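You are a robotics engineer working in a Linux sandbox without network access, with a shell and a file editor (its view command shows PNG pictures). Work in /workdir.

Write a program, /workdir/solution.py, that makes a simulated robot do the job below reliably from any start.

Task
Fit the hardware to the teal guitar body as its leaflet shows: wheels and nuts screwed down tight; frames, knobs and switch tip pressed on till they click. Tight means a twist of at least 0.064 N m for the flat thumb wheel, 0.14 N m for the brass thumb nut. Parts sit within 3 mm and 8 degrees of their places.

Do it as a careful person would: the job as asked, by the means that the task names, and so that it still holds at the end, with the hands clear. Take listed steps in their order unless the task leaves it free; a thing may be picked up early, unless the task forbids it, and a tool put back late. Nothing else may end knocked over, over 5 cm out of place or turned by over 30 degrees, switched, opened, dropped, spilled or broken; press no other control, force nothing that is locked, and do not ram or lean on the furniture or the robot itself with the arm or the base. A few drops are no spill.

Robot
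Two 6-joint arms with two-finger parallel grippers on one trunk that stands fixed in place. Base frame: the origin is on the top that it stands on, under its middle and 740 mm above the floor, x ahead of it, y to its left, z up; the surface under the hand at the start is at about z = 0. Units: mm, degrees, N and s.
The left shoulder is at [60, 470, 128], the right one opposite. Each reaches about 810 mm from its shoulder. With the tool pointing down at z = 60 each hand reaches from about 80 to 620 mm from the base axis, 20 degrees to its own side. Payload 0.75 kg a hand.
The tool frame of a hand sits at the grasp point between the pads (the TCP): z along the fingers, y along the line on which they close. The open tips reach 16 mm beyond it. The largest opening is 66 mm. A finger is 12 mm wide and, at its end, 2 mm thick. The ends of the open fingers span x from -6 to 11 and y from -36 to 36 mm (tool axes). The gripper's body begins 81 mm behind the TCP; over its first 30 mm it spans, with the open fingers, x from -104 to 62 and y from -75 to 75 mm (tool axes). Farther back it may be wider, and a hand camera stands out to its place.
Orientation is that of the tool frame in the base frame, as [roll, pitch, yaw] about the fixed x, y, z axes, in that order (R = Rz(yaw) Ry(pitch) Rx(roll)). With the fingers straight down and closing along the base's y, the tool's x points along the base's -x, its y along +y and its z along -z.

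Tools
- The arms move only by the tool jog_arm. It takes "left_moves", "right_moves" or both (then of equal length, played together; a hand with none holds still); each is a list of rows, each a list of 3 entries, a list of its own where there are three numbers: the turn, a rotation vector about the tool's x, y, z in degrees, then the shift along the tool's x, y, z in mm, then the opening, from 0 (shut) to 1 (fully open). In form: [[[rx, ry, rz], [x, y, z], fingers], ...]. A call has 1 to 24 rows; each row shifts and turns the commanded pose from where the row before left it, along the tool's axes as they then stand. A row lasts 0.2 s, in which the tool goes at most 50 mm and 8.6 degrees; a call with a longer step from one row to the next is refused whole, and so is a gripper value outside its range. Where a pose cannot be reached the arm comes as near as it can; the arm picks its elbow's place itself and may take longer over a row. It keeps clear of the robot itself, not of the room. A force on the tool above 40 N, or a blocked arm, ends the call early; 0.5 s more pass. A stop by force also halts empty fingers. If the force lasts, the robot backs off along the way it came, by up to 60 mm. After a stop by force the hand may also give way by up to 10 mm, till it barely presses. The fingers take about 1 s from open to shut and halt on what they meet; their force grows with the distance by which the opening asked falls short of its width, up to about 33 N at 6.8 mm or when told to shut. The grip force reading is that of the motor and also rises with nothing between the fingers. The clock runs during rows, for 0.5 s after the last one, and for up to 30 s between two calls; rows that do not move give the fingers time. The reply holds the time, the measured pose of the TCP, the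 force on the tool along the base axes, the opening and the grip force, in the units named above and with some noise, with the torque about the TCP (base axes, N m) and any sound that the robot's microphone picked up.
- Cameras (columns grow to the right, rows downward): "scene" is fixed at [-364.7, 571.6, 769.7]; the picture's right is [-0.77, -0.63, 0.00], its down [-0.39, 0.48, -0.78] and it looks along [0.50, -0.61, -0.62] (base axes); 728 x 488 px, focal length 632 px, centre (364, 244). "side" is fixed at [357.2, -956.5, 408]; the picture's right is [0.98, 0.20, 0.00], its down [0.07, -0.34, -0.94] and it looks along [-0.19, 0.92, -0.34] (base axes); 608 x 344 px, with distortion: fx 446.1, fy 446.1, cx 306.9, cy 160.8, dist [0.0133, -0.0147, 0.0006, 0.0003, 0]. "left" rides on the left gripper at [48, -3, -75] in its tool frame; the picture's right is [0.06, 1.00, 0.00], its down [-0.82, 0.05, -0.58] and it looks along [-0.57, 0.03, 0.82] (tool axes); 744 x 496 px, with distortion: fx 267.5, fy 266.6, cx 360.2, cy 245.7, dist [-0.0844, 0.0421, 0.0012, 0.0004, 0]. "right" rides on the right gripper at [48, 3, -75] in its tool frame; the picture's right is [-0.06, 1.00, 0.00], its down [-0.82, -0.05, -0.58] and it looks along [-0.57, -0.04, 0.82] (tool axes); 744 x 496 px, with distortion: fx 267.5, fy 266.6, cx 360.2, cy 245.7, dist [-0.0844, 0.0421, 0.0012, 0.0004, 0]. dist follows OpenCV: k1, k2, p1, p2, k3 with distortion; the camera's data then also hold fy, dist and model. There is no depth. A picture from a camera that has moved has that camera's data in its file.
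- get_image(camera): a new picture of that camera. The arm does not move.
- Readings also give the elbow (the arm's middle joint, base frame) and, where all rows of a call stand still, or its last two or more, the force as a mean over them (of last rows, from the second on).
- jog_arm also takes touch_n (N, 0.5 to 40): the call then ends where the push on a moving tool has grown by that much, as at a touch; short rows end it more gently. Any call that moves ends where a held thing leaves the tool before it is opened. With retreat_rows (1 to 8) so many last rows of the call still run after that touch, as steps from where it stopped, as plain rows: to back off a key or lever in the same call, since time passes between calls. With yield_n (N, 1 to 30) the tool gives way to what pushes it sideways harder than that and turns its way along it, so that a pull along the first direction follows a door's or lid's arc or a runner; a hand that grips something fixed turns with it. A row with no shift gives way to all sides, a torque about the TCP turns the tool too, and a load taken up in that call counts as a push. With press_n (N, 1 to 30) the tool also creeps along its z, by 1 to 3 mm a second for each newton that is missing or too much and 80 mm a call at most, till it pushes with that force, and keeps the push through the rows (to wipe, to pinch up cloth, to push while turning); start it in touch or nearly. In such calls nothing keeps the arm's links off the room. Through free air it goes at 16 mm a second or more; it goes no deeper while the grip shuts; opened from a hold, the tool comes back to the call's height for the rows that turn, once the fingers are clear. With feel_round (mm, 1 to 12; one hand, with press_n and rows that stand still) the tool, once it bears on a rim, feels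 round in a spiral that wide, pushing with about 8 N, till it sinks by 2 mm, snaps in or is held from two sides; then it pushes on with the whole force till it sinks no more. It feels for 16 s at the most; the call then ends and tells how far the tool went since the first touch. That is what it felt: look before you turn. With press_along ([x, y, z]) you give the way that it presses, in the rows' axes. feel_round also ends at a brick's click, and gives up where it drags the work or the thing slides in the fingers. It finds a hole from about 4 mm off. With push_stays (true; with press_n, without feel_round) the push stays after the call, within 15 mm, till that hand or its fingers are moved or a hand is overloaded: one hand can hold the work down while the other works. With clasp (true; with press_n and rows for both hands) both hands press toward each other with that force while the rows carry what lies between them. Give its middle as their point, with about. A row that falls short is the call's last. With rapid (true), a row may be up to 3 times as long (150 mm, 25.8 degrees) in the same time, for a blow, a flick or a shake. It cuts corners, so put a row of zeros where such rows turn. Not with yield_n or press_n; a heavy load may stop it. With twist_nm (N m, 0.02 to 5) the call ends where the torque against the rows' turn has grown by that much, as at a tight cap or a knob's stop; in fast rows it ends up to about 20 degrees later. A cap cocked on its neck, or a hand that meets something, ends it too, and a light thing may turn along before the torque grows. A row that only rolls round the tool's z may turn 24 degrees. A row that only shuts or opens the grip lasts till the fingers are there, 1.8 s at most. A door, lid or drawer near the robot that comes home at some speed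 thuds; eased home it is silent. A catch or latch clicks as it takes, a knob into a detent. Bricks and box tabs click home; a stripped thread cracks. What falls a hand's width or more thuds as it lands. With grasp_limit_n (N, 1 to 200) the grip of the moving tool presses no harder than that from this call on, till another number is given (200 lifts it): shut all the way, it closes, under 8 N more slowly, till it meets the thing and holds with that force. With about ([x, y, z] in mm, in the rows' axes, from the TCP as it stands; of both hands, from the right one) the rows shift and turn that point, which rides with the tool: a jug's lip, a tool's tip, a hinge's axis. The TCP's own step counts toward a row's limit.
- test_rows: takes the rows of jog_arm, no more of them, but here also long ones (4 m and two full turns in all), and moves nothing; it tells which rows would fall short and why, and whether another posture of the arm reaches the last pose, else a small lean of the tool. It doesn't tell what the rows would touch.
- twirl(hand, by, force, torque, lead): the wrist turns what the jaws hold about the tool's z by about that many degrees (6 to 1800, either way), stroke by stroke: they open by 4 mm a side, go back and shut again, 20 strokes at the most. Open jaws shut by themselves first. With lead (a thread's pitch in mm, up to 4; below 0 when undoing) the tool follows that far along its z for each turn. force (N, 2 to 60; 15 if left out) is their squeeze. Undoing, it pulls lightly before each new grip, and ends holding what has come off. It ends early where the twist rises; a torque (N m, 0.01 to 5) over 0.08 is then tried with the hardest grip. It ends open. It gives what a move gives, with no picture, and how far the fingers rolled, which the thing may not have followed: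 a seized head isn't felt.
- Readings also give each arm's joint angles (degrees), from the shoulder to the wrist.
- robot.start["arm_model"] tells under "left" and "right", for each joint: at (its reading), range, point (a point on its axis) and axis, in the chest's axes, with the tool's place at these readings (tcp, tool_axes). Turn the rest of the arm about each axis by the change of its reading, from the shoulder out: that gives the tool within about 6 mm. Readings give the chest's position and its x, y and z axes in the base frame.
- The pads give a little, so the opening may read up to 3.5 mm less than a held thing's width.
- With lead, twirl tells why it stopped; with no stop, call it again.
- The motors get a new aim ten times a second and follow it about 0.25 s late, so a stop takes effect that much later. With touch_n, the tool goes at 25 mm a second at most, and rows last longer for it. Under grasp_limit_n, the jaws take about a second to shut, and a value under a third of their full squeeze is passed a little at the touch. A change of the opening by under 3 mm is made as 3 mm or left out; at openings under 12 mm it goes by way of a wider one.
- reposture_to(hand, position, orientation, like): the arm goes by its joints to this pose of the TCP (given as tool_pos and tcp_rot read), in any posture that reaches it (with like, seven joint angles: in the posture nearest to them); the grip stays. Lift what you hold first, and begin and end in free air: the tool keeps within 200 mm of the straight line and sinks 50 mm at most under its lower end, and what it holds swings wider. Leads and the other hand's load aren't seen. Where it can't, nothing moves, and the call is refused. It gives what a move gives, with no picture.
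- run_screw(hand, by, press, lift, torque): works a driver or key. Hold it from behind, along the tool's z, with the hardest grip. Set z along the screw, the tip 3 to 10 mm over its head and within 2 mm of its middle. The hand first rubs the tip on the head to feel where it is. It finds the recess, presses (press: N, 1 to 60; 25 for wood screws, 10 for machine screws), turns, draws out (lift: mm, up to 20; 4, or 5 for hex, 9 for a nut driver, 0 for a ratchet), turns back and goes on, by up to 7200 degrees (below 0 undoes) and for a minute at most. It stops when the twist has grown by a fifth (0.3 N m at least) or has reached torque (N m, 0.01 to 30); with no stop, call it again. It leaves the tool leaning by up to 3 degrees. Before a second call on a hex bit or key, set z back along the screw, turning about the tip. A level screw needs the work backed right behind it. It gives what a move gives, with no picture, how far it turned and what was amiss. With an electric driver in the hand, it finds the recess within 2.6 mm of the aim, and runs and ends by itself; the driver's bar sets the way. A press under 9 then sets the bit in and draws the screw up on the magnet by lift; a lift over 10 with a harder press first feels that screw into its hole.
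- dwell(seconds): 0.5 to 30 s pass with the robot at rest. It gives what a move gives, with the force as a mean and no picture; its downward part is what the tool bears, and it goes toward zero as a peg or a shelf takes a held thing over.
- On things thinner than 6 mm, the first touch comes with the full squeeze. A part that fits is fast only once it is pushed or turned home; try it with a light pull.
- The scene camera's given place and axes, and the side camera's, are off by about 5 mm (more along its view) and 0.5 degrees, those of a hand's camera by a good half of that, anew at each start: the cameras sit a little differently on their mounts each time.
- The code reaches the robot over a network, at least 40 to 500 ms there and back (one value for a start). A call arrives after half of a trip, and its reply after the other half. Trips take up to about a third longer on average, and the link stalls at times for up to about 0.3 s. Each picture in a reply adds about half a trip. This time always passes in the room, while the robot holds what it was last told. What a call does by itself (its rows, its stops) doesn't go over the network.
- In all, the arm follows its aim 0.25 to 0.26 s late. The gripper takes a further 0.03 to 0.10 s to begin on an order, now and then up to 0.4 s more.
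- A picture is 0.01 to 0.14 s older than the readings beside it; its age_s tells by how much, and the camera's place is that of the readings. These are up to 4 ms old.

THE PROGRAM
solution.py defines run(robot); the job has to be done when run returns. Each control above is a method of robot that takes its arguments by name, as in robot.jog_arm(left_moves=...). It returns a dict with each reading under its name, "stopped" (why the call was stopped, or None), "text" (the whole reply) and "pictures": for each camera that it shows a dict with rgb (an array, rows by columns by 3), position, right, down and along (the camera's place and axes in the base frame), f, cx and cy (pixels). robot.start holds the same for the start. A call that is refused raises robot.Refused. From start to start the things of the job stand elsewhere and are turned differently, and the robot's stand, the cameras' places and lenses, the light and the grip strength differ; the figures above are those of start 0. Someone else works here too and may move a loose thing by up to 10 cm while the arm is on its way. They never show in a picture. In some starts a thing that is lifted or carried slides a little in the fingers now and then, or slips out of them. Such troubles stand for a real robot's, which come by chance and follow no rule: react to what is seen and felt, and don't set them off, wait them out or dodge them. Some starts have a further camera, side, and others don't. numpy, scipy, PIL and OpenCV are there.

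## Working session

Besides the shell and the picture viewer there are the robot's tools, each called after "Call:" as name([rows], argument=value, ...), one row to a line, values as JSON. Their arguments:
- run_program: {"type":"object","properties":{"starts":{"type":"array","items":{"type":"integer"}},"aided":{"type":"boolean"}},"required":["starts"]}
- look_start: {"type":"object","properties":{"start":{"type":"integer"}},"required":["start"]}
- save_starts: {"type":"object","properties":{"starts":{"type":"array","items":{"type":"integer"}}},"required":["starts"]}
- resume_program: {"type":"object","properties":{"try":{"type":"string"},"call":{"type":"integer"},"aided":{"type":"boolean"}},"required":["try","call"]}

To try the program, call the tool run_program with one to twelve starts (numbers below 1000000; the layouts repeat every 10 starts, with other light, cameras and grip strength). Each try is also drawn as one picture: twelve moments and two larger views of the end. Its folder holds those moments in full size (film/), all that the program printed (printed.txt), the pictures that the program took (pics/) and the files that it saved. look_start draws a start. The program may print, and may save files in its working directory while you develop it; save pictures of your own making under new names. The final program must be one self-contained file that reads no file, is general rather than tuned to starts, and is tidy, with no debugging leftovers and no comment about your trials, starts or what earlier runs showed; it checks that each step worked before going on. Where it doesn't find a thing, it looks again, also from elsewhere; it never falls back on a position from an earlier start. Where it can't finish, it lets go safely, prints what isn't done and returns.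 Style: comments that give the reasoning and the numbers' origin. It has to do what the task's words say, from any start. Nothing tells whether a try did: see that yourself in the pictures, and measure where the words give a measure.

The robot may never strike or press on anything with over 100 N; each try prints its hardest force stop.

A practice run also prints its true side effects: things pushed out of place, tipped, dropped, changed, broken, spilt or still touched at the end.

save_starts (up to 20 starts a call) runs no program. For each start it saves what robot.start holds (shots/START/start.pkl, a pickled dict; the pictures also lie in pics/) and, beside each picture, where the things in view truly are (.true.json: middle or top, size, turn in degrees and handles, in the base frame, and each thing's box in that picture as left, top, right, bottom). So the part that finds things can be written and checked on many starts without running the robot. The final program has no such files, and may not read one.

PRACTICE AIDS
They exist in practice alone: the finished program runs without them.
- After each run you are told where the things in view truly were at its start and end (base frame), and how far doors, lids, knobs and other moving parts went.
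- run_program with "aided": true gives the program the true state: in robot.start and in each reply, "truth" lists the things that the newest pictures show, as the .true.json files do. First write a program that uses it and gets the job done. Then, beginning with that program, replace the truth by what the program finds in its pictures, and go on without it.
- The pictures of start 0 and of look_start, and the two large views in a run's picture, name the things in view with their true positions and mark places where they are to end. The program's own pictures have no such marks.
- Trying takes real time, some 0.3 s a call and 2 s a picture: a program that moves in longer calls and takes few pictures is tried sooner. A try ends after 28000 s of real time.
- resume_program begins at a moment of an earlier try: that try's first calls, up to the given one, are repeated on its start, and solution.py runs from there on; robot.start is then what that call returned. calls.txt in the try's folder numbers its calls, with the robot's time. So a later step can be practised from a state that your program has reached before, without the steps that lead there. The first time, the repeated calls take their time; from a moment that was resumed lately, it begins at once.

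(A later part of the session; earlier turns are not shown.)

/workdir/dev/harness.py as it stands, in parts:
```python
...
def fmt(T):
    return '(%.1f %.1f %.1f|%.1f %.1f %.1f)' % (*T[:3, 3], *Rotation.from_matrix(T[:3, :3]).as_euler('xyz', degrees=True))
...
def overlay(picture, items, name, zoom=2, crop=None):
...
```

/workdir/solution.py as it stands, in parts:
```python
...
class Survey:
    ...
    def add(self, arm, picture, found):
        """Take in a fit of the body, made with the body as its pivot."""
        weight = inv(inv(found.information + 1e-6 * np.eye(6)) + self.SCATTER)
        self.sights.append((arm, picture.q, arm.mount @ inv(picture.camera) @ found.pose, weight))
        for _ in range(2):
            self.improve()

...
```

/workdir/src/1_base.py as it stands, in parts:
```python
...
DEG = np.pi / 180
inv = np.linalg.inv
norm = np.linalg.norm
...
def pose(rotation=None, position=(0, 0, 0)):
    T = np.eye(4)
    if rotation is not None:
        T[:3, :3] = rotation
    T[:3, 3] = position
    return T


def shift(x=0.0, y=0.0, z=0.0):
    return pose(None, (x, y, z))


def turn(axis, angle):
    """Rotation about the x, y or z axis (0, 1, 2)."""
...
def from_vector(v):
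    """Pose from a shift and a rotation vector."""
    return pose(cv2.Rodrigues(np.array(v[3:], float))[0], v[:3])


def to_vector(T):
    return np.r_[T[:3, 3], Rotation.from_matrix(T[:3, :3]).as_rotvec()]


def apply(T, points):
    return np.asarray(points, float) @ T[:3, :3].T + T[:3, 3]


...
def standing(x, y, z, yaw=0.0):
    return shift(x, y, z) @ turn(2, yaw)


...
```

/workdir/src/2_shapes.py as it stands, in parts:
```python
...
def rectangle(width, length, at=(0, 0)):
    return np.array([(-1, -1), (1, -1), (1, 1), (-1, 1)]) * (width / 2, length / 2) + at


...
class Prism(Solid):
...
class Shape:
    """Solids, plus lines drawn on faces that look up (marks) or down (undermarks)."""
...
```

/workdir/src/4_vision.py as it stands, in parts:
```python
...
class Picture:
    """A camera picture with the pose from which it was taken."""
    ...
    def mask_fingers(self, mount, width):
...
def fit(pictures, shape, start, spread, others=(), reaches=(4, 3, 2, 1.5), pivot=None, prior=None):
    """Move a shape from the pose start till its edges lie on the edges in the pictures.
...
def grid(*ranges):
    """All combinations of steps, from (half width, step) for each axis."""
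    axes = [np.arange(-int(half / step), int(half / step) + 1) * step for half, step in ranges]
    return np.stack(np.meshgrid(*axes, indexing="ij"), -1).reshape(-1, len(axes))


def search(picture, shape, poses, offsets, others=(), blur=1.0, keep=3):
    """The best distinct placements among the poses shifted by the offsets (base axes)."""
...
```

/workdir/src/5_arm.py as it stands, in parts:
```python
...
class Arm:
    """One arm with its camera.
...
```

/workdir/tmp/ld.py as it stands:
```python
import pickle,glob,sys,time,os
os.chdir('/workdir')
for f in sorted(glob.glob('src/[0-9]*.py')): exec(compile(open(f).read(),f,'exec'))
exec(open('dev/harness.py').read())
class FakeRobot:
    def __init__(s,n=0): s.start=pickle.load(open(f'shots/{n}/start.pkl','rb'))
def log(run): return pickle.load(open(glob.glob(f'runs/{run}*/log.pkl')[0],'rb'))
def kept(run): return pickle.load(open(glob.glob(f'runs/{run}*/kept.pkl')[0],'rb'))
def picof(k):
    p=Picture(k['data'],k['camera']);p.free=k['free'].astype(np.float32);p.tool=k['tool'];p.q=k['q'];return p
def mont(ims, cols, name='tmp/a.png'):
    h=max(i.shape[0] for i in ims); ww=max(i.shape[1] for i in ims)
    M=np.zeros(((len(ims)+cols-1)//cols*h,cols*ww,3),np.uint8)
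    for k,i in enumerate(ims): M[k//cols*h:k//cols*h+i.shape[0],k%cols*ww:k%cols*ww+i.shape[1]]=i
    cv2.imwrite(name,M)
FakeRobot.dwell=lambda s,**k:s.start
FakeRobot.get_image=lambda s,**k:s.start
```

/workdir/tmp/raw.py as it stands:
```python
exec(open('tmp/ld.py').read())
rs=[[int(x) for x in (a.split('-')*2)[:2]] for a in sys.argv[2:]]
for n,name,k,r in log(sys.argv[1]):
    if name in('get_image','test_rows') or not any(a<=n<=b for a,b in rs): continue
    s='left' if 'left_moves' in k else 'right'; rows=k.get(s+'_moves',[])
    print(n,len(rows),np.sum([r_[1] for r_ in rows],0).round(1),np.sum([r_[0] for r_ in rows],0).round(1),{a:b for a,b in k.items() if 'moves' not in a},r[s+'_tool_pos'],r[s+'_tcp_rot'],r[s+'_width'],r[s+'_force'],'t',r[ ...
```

View /workdir/tmp/a.png

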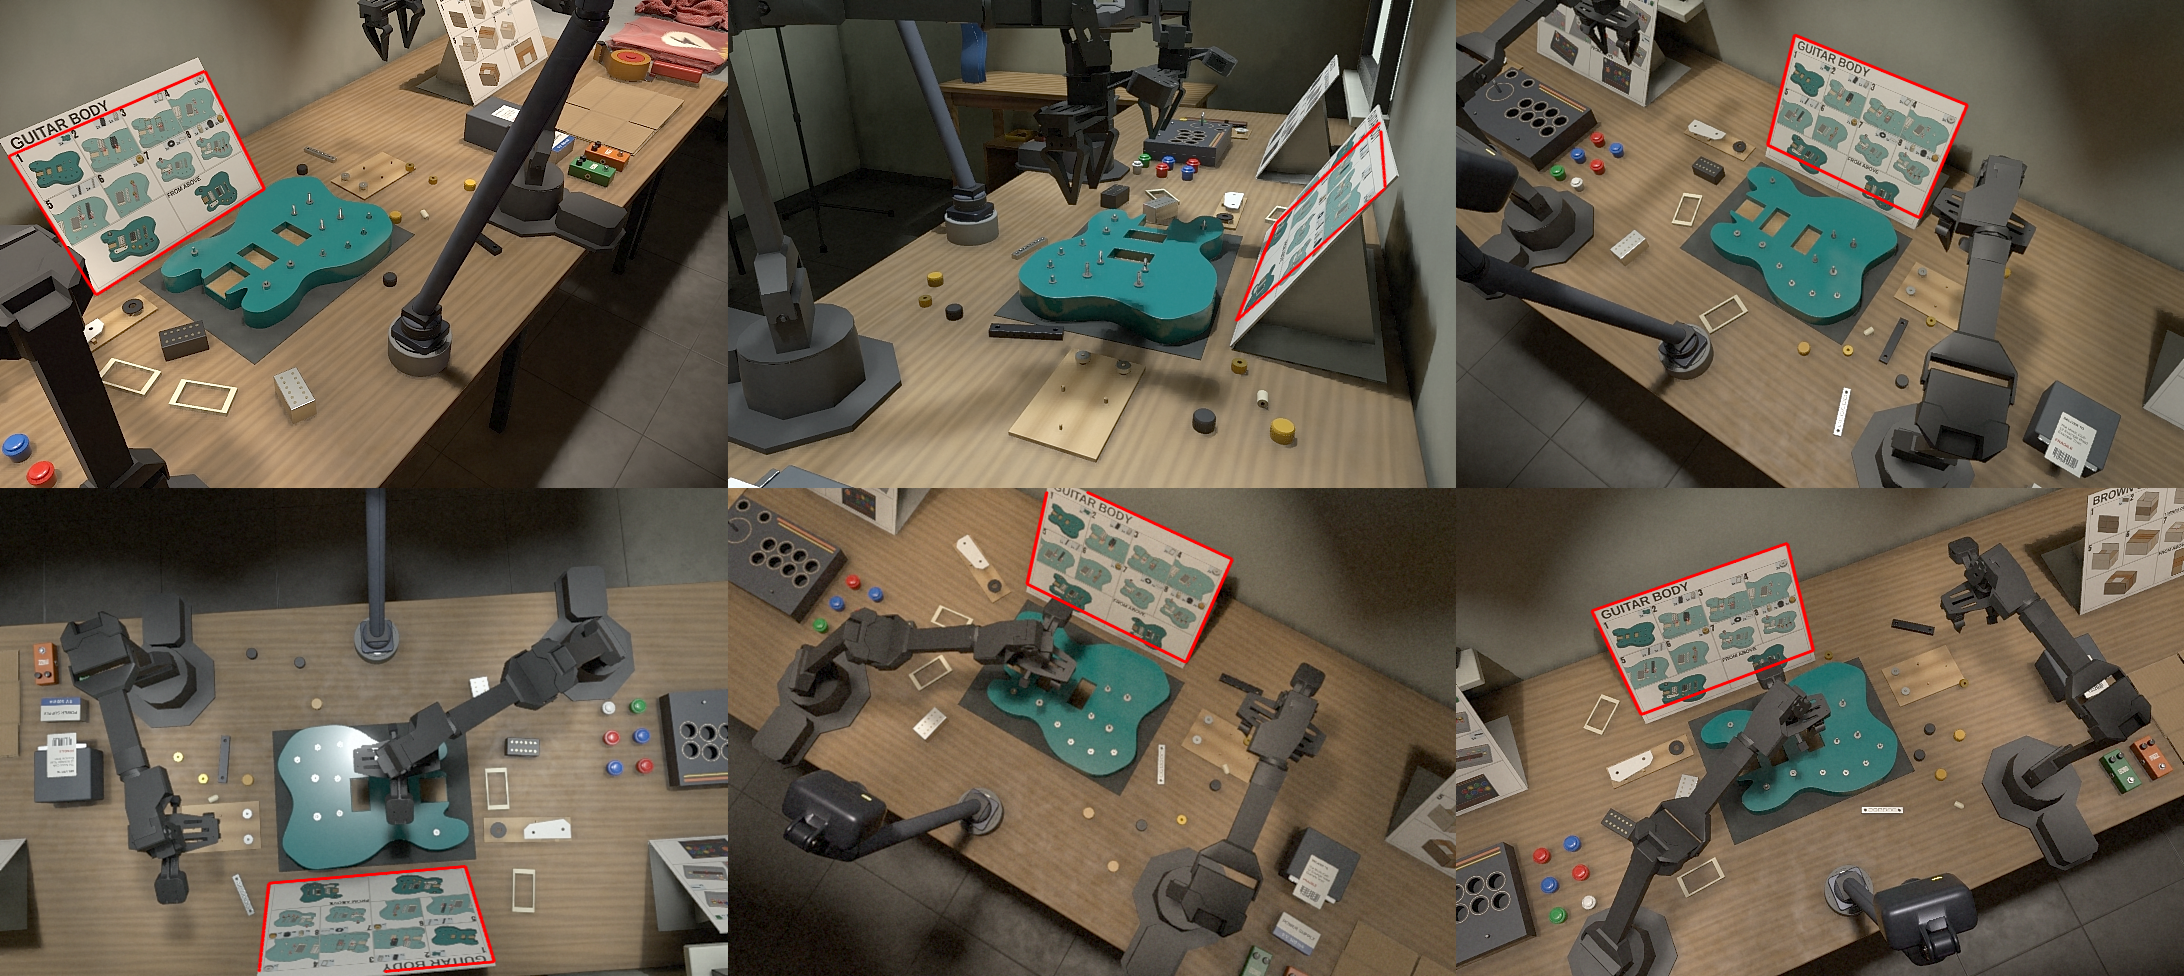

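```bash
cd /workdir; cat > tmp/t4.py <<'E'
exec(open('tmp/ld.py').read())
def card(w,h): return Shape([Prism(rectangle(h,w,(h/2,0)),-1,0,"top")])
P=[Picture(FakeRobot(n).start['pictures']['scene']) for n in range(20)]
def go(p,s,spread=[20,20,5,.01,.01,.1]):
    poses=[standing(530,0,0,a*DEG)@turn(1,-60*DEG) for a in range(-8,9,2)]
    c=search(p,s,poses,grid((60,3),(120,3),(0,1)),blur=1.5)
    return max((fit([p],s,T,spread,pivot=shift(*T[:3,3])) for T in c),key=lambda f:f.support)
best=[]
for w in (420,430,440,450):
    row=[]
    for h in (300,310,320,330):
        fs=[go(P[n],card(w,h)) for n in (0,2,5,7,8,10,11,15)]; row.append(np.mean([f.support for f in fs])); best.append((row[-1],w,h))
    print(w,np.round(row,2))
_,w,h=max(best); ims=[]
for n,p in enumerate(P):
    f=go(p,card(w,h)); print(n,fmt(f.pose),round(f.support,2),f.count)
    if n in(0,1,2,3,12,13): ims.append(overlay(p,[(card(w,h),f.pose)],'',1))
mont(ims,3)
E
python3 tmp/t4.py
```

```text
420 [0.96 0.91 0.81 0.75]
430 [0.96 0.94 0.7  0.67]
440 [0.82 0.8  0.66 0.61]
450 [0.79 0.73 0.65 0.6 ]
0 (527.8 26.9 5.0|1.4 -59.9 2.4) 0.94 714
1 (531.2 16.1 2.5|0.3 -59.9 -1.6) 0.92 474
2 (530.0 -23.4 -0.4|-2.3 -58.4 0.7) 1.0 730
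3 (510.7 -49.2 -23.0|0.0 -58.3 0.5) 1.0 491
4 (517.0 -16.7 -10.4|-1.7 -57.9 2.5) 0.97 665
5 (551.3 58.1 -13.0|0.5 -57.7 -0.6) 0.99 730
6 (572.2 79.2 4.1|1.2 -59.5 0.3) 0.85 497
7 (531.9 -41.0 -0.9|2.1 -57.2 -3.7) 1.0 730
8 (538.0 -31.5 -2.2|-0.7 -57.6 0.5) 1.0 730
9 (531.4 21.4 -0.8|1.9 -60.2 0.2) 0.87 523
10 (526.8 36.0 10.6|2.3 -59.6 2.1) 0.98 720
11 (543.7 -7.4 -9.3|-1.6 -57.6 -0.5) 0.85 730
12 (508.3 -8.7 1.6|0.6 -59.4 0.0) 0.93 422
13 (528.4 -54.4 -13.3|0.9 -57.5 0.3) 0.91 612
14 (514.8 -6.4 -14.5|-0.5 -57.5 1.7) 0.95 641
15 (535.1 63.1 -15.0|0.7 -57.8 -1.0) 0.93 729
16 (523.2 -25.9 -7.2|-0.8 -58.2 0.1) 1.0 716
17 (528.2 -40.4 3.0|-1.3 -59.8 -2.3) 1.0 514
18 (530.3 2.1 3.7|0.4 -60.3 -0.3) 0.94 520
19 (523.9 -24.4 4.7|-1.1 -60.0 2.3) 1.0 539
```

View /workdir/tmp/a.png

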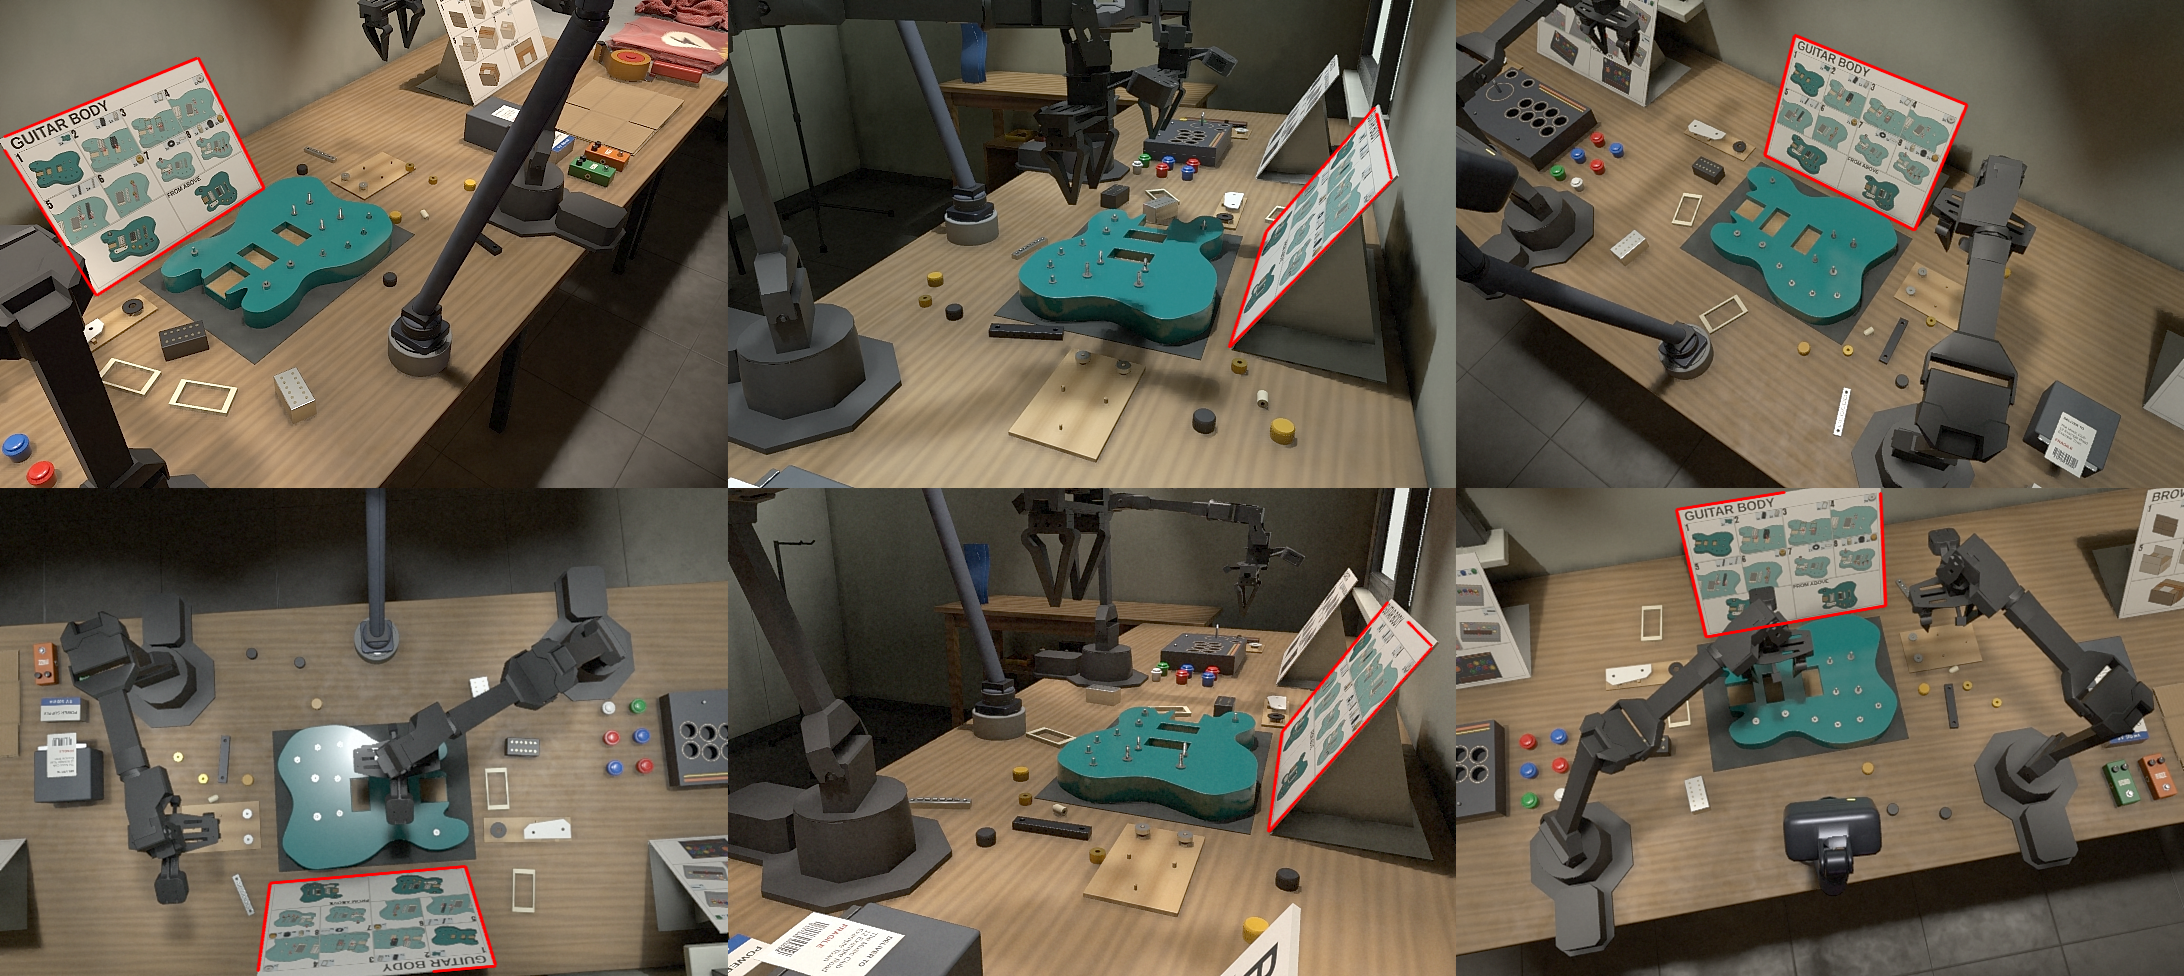

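```bash
cd /workdir
cat > tmp/t4.py <<'E'
exec(open('tmp/ld.py').read())
import re,collections
seen=collections.Counter(); ex={}
for run in ('012','013','014','015','016'):
  for n,name,k,r in log(run):
    if name in('get_image','test_rows'): continue
    t=' | '.join(l for l in r['text'].split('\n') if l and not l.startswith(('left_','right_','chest','clock')))
    key=(name,tuple(sorted(a for a in k if 'moves' not in a)),re.sub(r'-?[\d.]+','#',t),re.sub(r'-?[\d.]+','#',str(r['stopped'])))
    seen[key]+=1; ex[key]=(run,n,t,r['stopped'],[a for a in r if not a.startswith(('left_','right_','chest'))])
for key,c in seen.items(): print(c,key[0],key[1],ex[key][:2],ex[key][2][:420],'||',str(ex[key][3])[:60], ex[key][4] if 'heard' in ex[key][2] else '')
import json
A=np.array([t['centre'] for n in range(10) for f in glob.glob(f'shots/{n}/pics/*.true.json') for t in (lambda j: j if isinstance(j,list) else j['things'])(json.load(open(f)))]); print(A.min(0),A.max(0))
E
python3 tmp/t4.py
```

```text
7 dwell ('seconds',) ('016', 3)  || None 
1031 jog_arm () ('016', 340) right joints allow a turn about the tool's z of: [150.0, -190.0] || None 
2 jog_arm () ('016', 5) left joints allow a turn about the tool's z of: [190.0, -150.0] || None 
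6 jog_arm ('feel_round', 'press_n') ('016', 331) right joints allow a turn about the tool's z of: [160.0, -180.0] | the right tool went since the first touch: [1.9, -0.2, -8.7] | stopped in row 10 (right hand): it sank and bears again, or is held from two sides; the commanded pose is now the measured one || stopped in row 10 (right hand): it sank and bears again, or  
30 jog_arm ('twist_nm',) ('016', 281) right joints allow a turn about the tool's z of: [10.0, -330.0] || None 
9 jog_arm ('twist_nm',) ('016', 288) right joints allow a turn about the tool's z of: [260.0, -80.0] | stopped in row 6 (right hand): the torque grew by the amount asked; the commanded pose is now the measured one || stopped in row 6 (right hand): the torque grew by the amount 
1 jog_arm ('twist_nm',) ('016', 51) right joints allow a turn about the tool's z of: [190.0, -150.0] | stopped in row 10 (right hand): the held thing left the tool; the commanded pose is now the measured one || stopped in row 10 (right hand): the held thing left the tool 
2 jog_arm () ('016', 312) right joints allow a turn about the tool's z of: [150.0, -190.0] | stopped in row 3 (right hand): the held thing left the tool; the commanded pose is now the measured one || stopped in row 3 (right hand): the held thing left the tool; 
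2 jog_arm ('feel_round', 'press_n') ('016', 173) right joints allow a turn about the tool's z of: [170.0, -180.0] | the right tool went since the first touch: [-0.6, -0.1, -2.7] || None 
3 jog_arm ('press_n',) ('016', 336) right joints allow a turn about the tool's z of: [160.0, -180.0] || None 
1 jog_arm ('press_n',) ('016', 335) right joints allow a turn about the tool's z of: [160.0, -180.0] | heard: snap || None ['stopped', 'text', 'clock', "right joints allow a turn about the tool's z of", 'heard', 'truth']
[   9. -459.    5.] [604. 393.  17.]
```

```bash
cd /workdir; python3 tmp/raw.py 016 48-52 308-313 169-175| cut -c1-230; cat > tmp/t4.py <<'E'
exec(open('tmp/ld.py').read())
L=log('016'); A=Arm(FakeRobot(8),'right')
for n,name,k,r in L:
    if n in (334,335,336): print(r.get('heard'), r.get('right_mean force'), r['right_force'], r['right_moment'], [a for a in r if 'mean' in a])
print(FakeRobot(8).start['arm_model']['right']['range'])
E
python3 tmp/t4.py
```

```text
48 15 [0 0 0] [   0.    0. -320.] {} [300.4, -100.5, 62.5] [178.9, -2.4, 38.0] 26.7 [0.3, -0.3, -0.3] t 104.4
49 4 [ 0. -0.  0.] [-0.  0.  0.] {} [300.3, -99.6, 62.3] [179.1, -2.6, 38.3] 16.5 [2.2, 3.3, 0.7] t 106.4
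50 15 [0 0 0] [  0.   0. 320.] {'twist_nm': 0.1} [301.1, -105.3, 62.2] [-178.0, -0.2, -90.2] 14.5 [-0.8, -3.8, 6.7] t 109.1
51 24 [0 0 0] [ 0.  0. 44.] {'twist_nm': 0.16} [301.5, -109.1, 61.9] [-177.8, -0.2, -105.5] 0.0 [0.7, 1.0, 0.2] t 114.2
52 4 [-0. -0. -0.] [-0. -0.  0.] {} [300.9, -110.0, 62.0] [-177.9, -0.4, -105.6] 27.0 [-1.5, -2.2, 0.0] t 116.3
170 2 [ 2.  -1.5 16.2] [0.8 1.9 0.5] {} [300.2, -146.7, 87.1] [-178.0, 2.6, -128.8] 16.8 [1.7, 0.2, 2.1] t 347.0
171 7 [0.  1.9 0.6] [-0.3  0.3  0.5] {} [299.7, -144.7, 88.2] [-178.3, 2.2, -129.4] 16.8 [1.4, -0.3, 2.5] t 349.2
172 7 [ 1.4 -0.2  1.7] [ 0.2 -0.1 -0.3] {} [299.5, -145.6, 85.5] [-178.2, 2.6, -129.3] 16.8 [1.1, 0.7, 1.9] t 351.5
173 10 [-0.  0.  0.] [ 0. -0. -0.] {'press_n': 5, 'feel_round': 3} [298.6, -145.6, 80.9] [-177.8, 2.1, -129.3] 16.5 [-4.8, -8.8, 7.9] t 369.2
175 2 [-0.  0.  0.] [-0.  0. -0.] {} [299.4, -143.4, 77.8] [-178.0, 2.3, -129.4] 26.7 [-0.8, -2.1, 2.1] t 371.2
308 3 [0 0 0] [0. 0. 6.] {} [382.7, -156.0, 75.6] [-178.2, -1.2, -75.3] 11.6 [0.0, -3.7, 7.8] t 703.8
309 3 [0 0 0] [0. 0. 6.] {} [381.8, -157.0, 75.5] [-178.4, -1.2, -81.8] 9.9 [-4.0, -9.5, 5.6] t 705.3
310 3 [0 0 0] [0. 0. 6.] {} [380.6, -157.6, 75.6] [-178.6, -1.2, -87.8] 8.1 [-5.6, -11.0, 6.8] t 706.7
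311 3 [0 0 0] [0. 0. 6.] {} [379.9, -158.0, 75.5] [-178.5, -1.2, -93.4] 6.7 [-5.4, -8.4, 8.6] t 708.2
312 10 [0 0 0] [  0.   0. 200.] {} [374.7, -154.8, 76.1] [-178.4, 0.3, -152.8] 0.0 [-0.8, 0.6, 3.3] t 710.2
313 4 [0. 0. 0.] [-0. -0.  0.] {} [381.1, -166.9, 76.5] [-177.4, -0.6, -153.9] 25.8 [-0.4, -6.0, 4.7] t 712.3
None [-2.98, -5.63, 17.57] [-3.2, -5.2, 16.1] [-0.35, 0.13, 0.0] ['left_mean force', 'right_mean force']
snap [-4.56, -7.94, 23.19] [-4.3, -8.4, 24.9] [-0.4, 0.2, -0.01] ['left_mean force', 'right_mean force']
None [-5.55, -11.19, 28.53] [-5.7, -11.0, 32.7] [-0.62, 0.12, -0.08] ['left_mean force', 'right_mean force']
[[-175.0, 175.0], [-104.0, 70.0], [0.0, 0.0], [2.0, 178.0], [-175.0, 175.0], [-105.0, 126.0], [-175.0, 175.0]]
```

```bash
cd /workdir; mkdir -p old && cp -r src old/src_ctx3; cat > src/5_arm.py <<'E'


# ---------------------------------------------------------------- arms

# Link lengths and joint ranges are those of robot.start["arm_model"].  The first joint's range
# is narrower: test_rows reports the robot's own body in the way beyond 76 degrees.
UPPER_ARM, ELBOW_OFFSET, FOREARM, HAND = 300.0, 59.55, 300.0, 199.7
JOINT_AXES = (2, 1, 1, 0, 1, 0)
JOINT_RANGES = np.array([(-76, -104, 14, -175, 5, -175), (76, 70, 178, 175, 126, 175)]) * DEG
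LINKS = [np.eye(4), np.eye(4), shift(ELBOW_OFFSET, 0, UPPER_ARM) @ turn(1, -np.pi / 2),
         shift(FOREARM), np.eye(4), np.eye(4)]
FLANGE = shift(HAND) @ turn(1, np.pi / 2)
# Friction lets each joint trail its aim by about this much (measured by turning back).
FRICTION = np.array([0.25, 0.5, 0.45, 0.15, 0.2, 0.2]) * DEG
# Motor torque for each radian that a joint trails its aim, in N mm (from the force readings).
STIFFNESS = np.array([43, 265, 227, 10.4, 37, 10.4]) * 1000
FULL_OPENING = 66.0
PAD = np.array([3.0, 0.0, 12.2])   # the middle of the fingertips' gripping faces, in tool axes


class Trouble(Exception):
    """A step did not work; the message says what was seen or felt."""


def between(A, B, count):
    """Poses on the straight way from A to B, without A."""
    spin = to_vector(inv(A) @ B)[3:]
    return [pose((A @ from_vector(np.r_[0, 0, 0, s * spin]))[:3, :3],
                 A[:3, 3] + s * (B[:3, 3] - A[:3, 3])) for s in np.arange(1, count + 1) / count]


class Arm:
    """One arm with its camera.

    The motors' readings are off from the true angles by offsets, which the Survey finds.
    Poses that go in and out of this class are true ones.  q holds the angles as read, and
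    aim the angles of the commanded pose, which no reading tells and which is kept track of.
    """

    def __init__(self, robot, side):
        self.robot, self.side = robot, side
        start = robot.start
        self.shoulder = np.add(start["arm_model"][side]["point"][1], start["chest position"])
        self.offsets = np.zeros(6)
        self.opening = FULL_OPENING
        self.take_readings(robot.dwell(seconds=0.5))
        self.aim = self.q
        self.mount = self.told_mount = inv(self.tool) @ Picture(self.snap()).told

    def frames(self, q):
        """The frames of the six joints, then the tool's."""
        frames = [shift(*self.shoulder)]
        for link, axis, angle in zip(LINKS, JOINT_AXES, q):
            frames.append(frames[-1] @ link @ turn(axis, angle))
        return frames[1:] + [frames[-1] @ FLANGE]

    def forward(self, q):
        return self.frames(q)[-1]

    def inverse(self, T):
        """Joint angles with the elbow up, for a pose or an array of poses.

        Beyond its reach the arm is stretched toward the pose, with the elbow out of its range.
        """
        x, y, z, tool = (T[..., :3, i] for i in range(4))
        wrist = tool - HAND * z - self.shoulder
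        upper, bend = np.hypot(UPPER_ARM, ELBOW_OFFSET), np.arctan2(ELBOW_OFFSET, UPPER_ARM)
        d = np.clip(norm(wrist, axis=-1), 10, upper + FOREARM - 1e-6)
        at_shoulder = np.arccos((upper ** 2 + d ** 2 - FOREARM ** 2) / (2 * upper * d))
        at_elbow = np.arccos((upper ** 2 + FOREARM ** 2 - d ** 2) / (2 * upper * FOREARM))
        q1 = np.arctan2(wrist[..., 1], wrist[..., 0])
        q2 = np.arctan2(norm(wrist[..., :2], axis=-1), wrist[..., 2]) - at_shoulder - bend
        q3 = np.pi - at_elbow + bend
        dip = q2 + q3 - np.pi / 2
        ahead = np.stack([np.cos(q1) * np.cos(dip), np.sin(q1) * np.cos(dip), -np.sin(dip)], -1)
        aside = np.stack([-np.sin(q1), np.cos(q1), 0 * q1], -1)
        under = np.cross(aside, ahead)
        return np.stack([q1, q2, q3, np.arctan2((aside * z).sum(-1), (under * z).sum(-1)),
                         np.arccos((ahead * z).sum(-1).clip(-1, 1)),
                         np.arctan2((ahead * y).sum(-1), -(ahead * x).sum(-1))], -1)

    def angles(self, T):
        """The readings at which the tool is truly at T."""
        return self.inverse(T) - self.offsets

    def reaches(self, T, margin=1 * DEG):
        q = self.angles(T)
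        return np.all((q > JOINT_RANGES[0] + margin) & (q < JOINT_RANGES[1] - margin), axis=-1)

    @property
    def tool(self):
        return self.forward(self.q + self.offsets)

    def take_readings(self, reply):
        read = {key[len(self.side) + 1:]: value for key, value in reply.items()
                if key.startswith(self.side + "_")}
        rotation = Rotation.from_euler("xyz", read["tcp_rot"], degrees=True).as_matrix()
        self.q = self.inverse(pose(rotation, read["tool_pos"]))
        self.width = read["width"]
        self.force = np.array(read.get("mean force", read["force"]))
        self.twist = -np.dot(read["moment"], rotation[:, 2])
        self.stopped, self.heard = reply["stopped"], str(reply.get("heard") or "")

    def rows(self, aims):
        """Rows that take the commanded pose from the first of these angles through the others."""
        poses = [self.forward(aim) for aim in aims]
        steps = [to_vector(inv(A) @ B) for A, B in zip(poses, poses[1:])]
        return [[list(s[3:] / DEG), list(s[:3]), self.opening / FULL_OPENING] for s in steps]

    def send(self, rows, aim, **options):
        """One call, which ends at aim unless it is stopped; a stop that was not asked for raises."""
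        self.take_readings(self.robot.jog_arm(**{self.side + "_moves": rows}, **options))
        self.aim = self.q if self.stopped else aim
        if self.stopped and (not options or "left the tool" in self.stopped):
            raise Trouble(self.stopped.split(";")[0])

    def split(self, a, b, pace):
        """Even steps from the angles a to b, of at most pace mm and 7.5 degrees at the tool."""
        rows = np.array([row[:2] for row in self.rows(np.linspace(a, b, 2 + int(np.abs(b - a).max() * 6)))])
        count = len(rows) * (norm(rows, axis=2) / (7.5, pace)).max()
        return list(np.linspace(a, b, int(count) + 2)[1:])

    def play(self, aims, rest=1, pace=42.0):
        steps = [self.aim]
        for aim in aims:
            steps += self.split(steps[-1], aim, pace)
        steps += steps[-1:] * rest
        for first in range(0, len(steps) - 1, 24):
            piece = steps[first:first + 25]
            self.send(self.rows(piece), piece[-1])

    def follow(self, poses, touching=False, pace=42.0):
        """Go through the poses, with all joints turning evenly from one to the next.

        A joint that turns back stands still till its aim has crossed the friction, so the
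        aim is put ahead of it; only by a part for small turns, or the arm hunts to and fro.
        """
        aims, q, lead = [], self.q, self.aim - self.q
        for goal in map(self.angles, poses):
            lead = np.clip(lead + 2 * (goal - q), -FRICTION, FRICTION)
            aims.append(goal + lead)
            q = goal
        self.play(aims, pace=pace)
        if not touching:
            # In free air no joint trails by more than its friction, which corrects the record.
            resting = np.clip(self.aim - self.q, -FRICTION, FRICTION)
            self.aim = self.q + np.where(np.abs(lead) < FRICTION, resting, lead)

    def line(self, T, pace=20.0, start=None):
        start = self.tool if start is None else start
        return between(start, T, int(norm(T[:3, 3] - start[:3, 3]) / pace) + 1)

    def move(self, T, pace=20.0, touching=False):
        self.follow(self.line(T, pace), touching)

    def miss(self, T):
        """Where the fingertips are, from where they would be at T (base axes)."""
        return apply(self.tool, PAD) - apply(T, PAD)

    def ease(self, T, heights=(14, 7, 0), tolerance=1.3, run_up=16):
        """Come down to T in steps.

        A joint at rest breaks loose with a jump of 0.2 to 0.4 degrees, so nudging to and fro
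        is no use.  Steps in one direction keep the joints sliding, each makes up for the
        last one's miss, and a poor landing is tried again from above.
        """
        for height in heights:
            self.move(shift(z=height) @ T)
            if self.miss(T)[2] > height + 4:
                raise Trouble("the hand met something on its way down")
        for slack in (0, 0.3, 0.6):
            if norm(self.miss(T)) < tolerance + slack:
                break
            self.follow([shift(z=run_up * h) @ T for h in (0.5, 1, 1, 0.67, 0.33, 0)])

    def push(self, T, force):
        """Bear straight down with this force on what holds the fingertips at about T.

        The joints are unequally soft, so a pose commanded straight below would also push
        sideways, hard enough to slide the guitar.  Here each joint gets just its own share.
        """
        frames = np.array(self.frames(self.inverse(T)))
        levers = apply(T, PAD) - frames[:6, :3, 3]
        torques = -force * np.cross(frames[range(6), :3, JOINT_AXES], levers)[:, 2]
        lead = torques / STIFFNESS
        self.play([self.angles(T) + lead + np.clip(lead, -FRICTION, FRICTION)], rest=3, pace=5)

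    def relax(self):
        """Aim at where the arm is, so that it neither pushes nor springs when the fingers open."""
        self.play([self.q], pace=10)

    def roll(self, angle, pace=24 * DEG, **options):
        """Turn the tool about its own z, which takes the last joint alone; False if stopped."""
        count = int(abs(angle) / pace) + 1
        rows = [[[0, 0, step / DEG], [0, 0, 0], self.opening / FULL_OPENING]
                for step in [angle / count] * count + [0]]
        self.send(rows, self.aim + (0, 0, 0, 0, 0, angle), **options)
        return not self.stopped

    def set_fingers(self, opening):
        self.opening = float(np.clip(opening, 0, FULL_OPENING))
        self.play([], rest=2 + int(abs(self.opening - self.width) / 12))

    def allows(self, T):
        """Whether the robot itself is clear of the arm at T."""
        rows = self.rows(np.linspace(self.aim, self.angles(T), 13))
        text = self.robot.test_rows(**{self.side + "_moves": rows})["text"]
        return "row 12" not in text

    def snap(self):
        return self.robot.get_image(camera=self.side)["pictures"][self.side]

    def look(self):
        picture = Picture(self.snap())
        picture.q = self.inverse(picture.told @ inv(self.told_mount))
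        self.locate(picture)
        picture.mask_fingers(self.mount, self.width)
        return picture

    def locate(self, picture):
        picture.tool = self.forward(picture.q + self.offsets)
        picture.camera = picture.tool @ self.mount
E
sed -n '/^class Survey/,$p' old/src_ctx3/5_arm.py | sed '1i\
\
' >> src/5_arm.py
cat > tmp/t4.py <<'E'
exec(open('tmp/ld.py').read())
A=Arm(FakeRobot(8),'right'); rng=np.random.default_rng(0)
Q=rng.uniform(JOINT_RANGES[0]*.5+.2,JOINT_RANGES[1]*.8,(200,6)); T=np.array([A.forward(q) for q in Q]); print(np.median(np.abs(A.inverse(T)-Q).max(1)), np.abs(A.inverse(T[0])-Q[0]).max())
import re
S=set()
for run in ('010','011','012','013','014','007','008'):
  try: L=log(run)
  except Exception: continue
  for n,name,k,r in L:
    if name=='test_rows':
        key=re.sub(r'-?[\d.]+','#',r['text'])[:150]
        if key not in S and len(S)<8: S.add(key); print(run,len(list(k.values())[0]),r['text'][:600], list(r))
E
python3 tmp/t4.py
```

```text
4.440892098500626e-16 2.831068712794149e-15
007 1 right hand would fall short: row 1 (row 1: the arm would meet the robot's body; short by 79.0 mm and 15.0 degrees; no clear posture reaches the last pose from here; it does with the tool turned by [1.0, 30.0, 1.0] degrees about the base axes) ['stopped', 'text', 'right hand would fall short', 'truth']
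007 2 every row is in reach ['stopped', 'text', 'every row is in reach', 'truth']
007 1 left hand would fall short: row 1 (row 1: the arm would meet the robot's body; short by 76.0 mm and 17.0 degrees; no clear posture reaches the last pose from here; it does with the tool turned by [-21.0, 21.0, -2.0] degrees about the base axes) ['stopped', 'text', 'left hand would fall short', 'truth']
```

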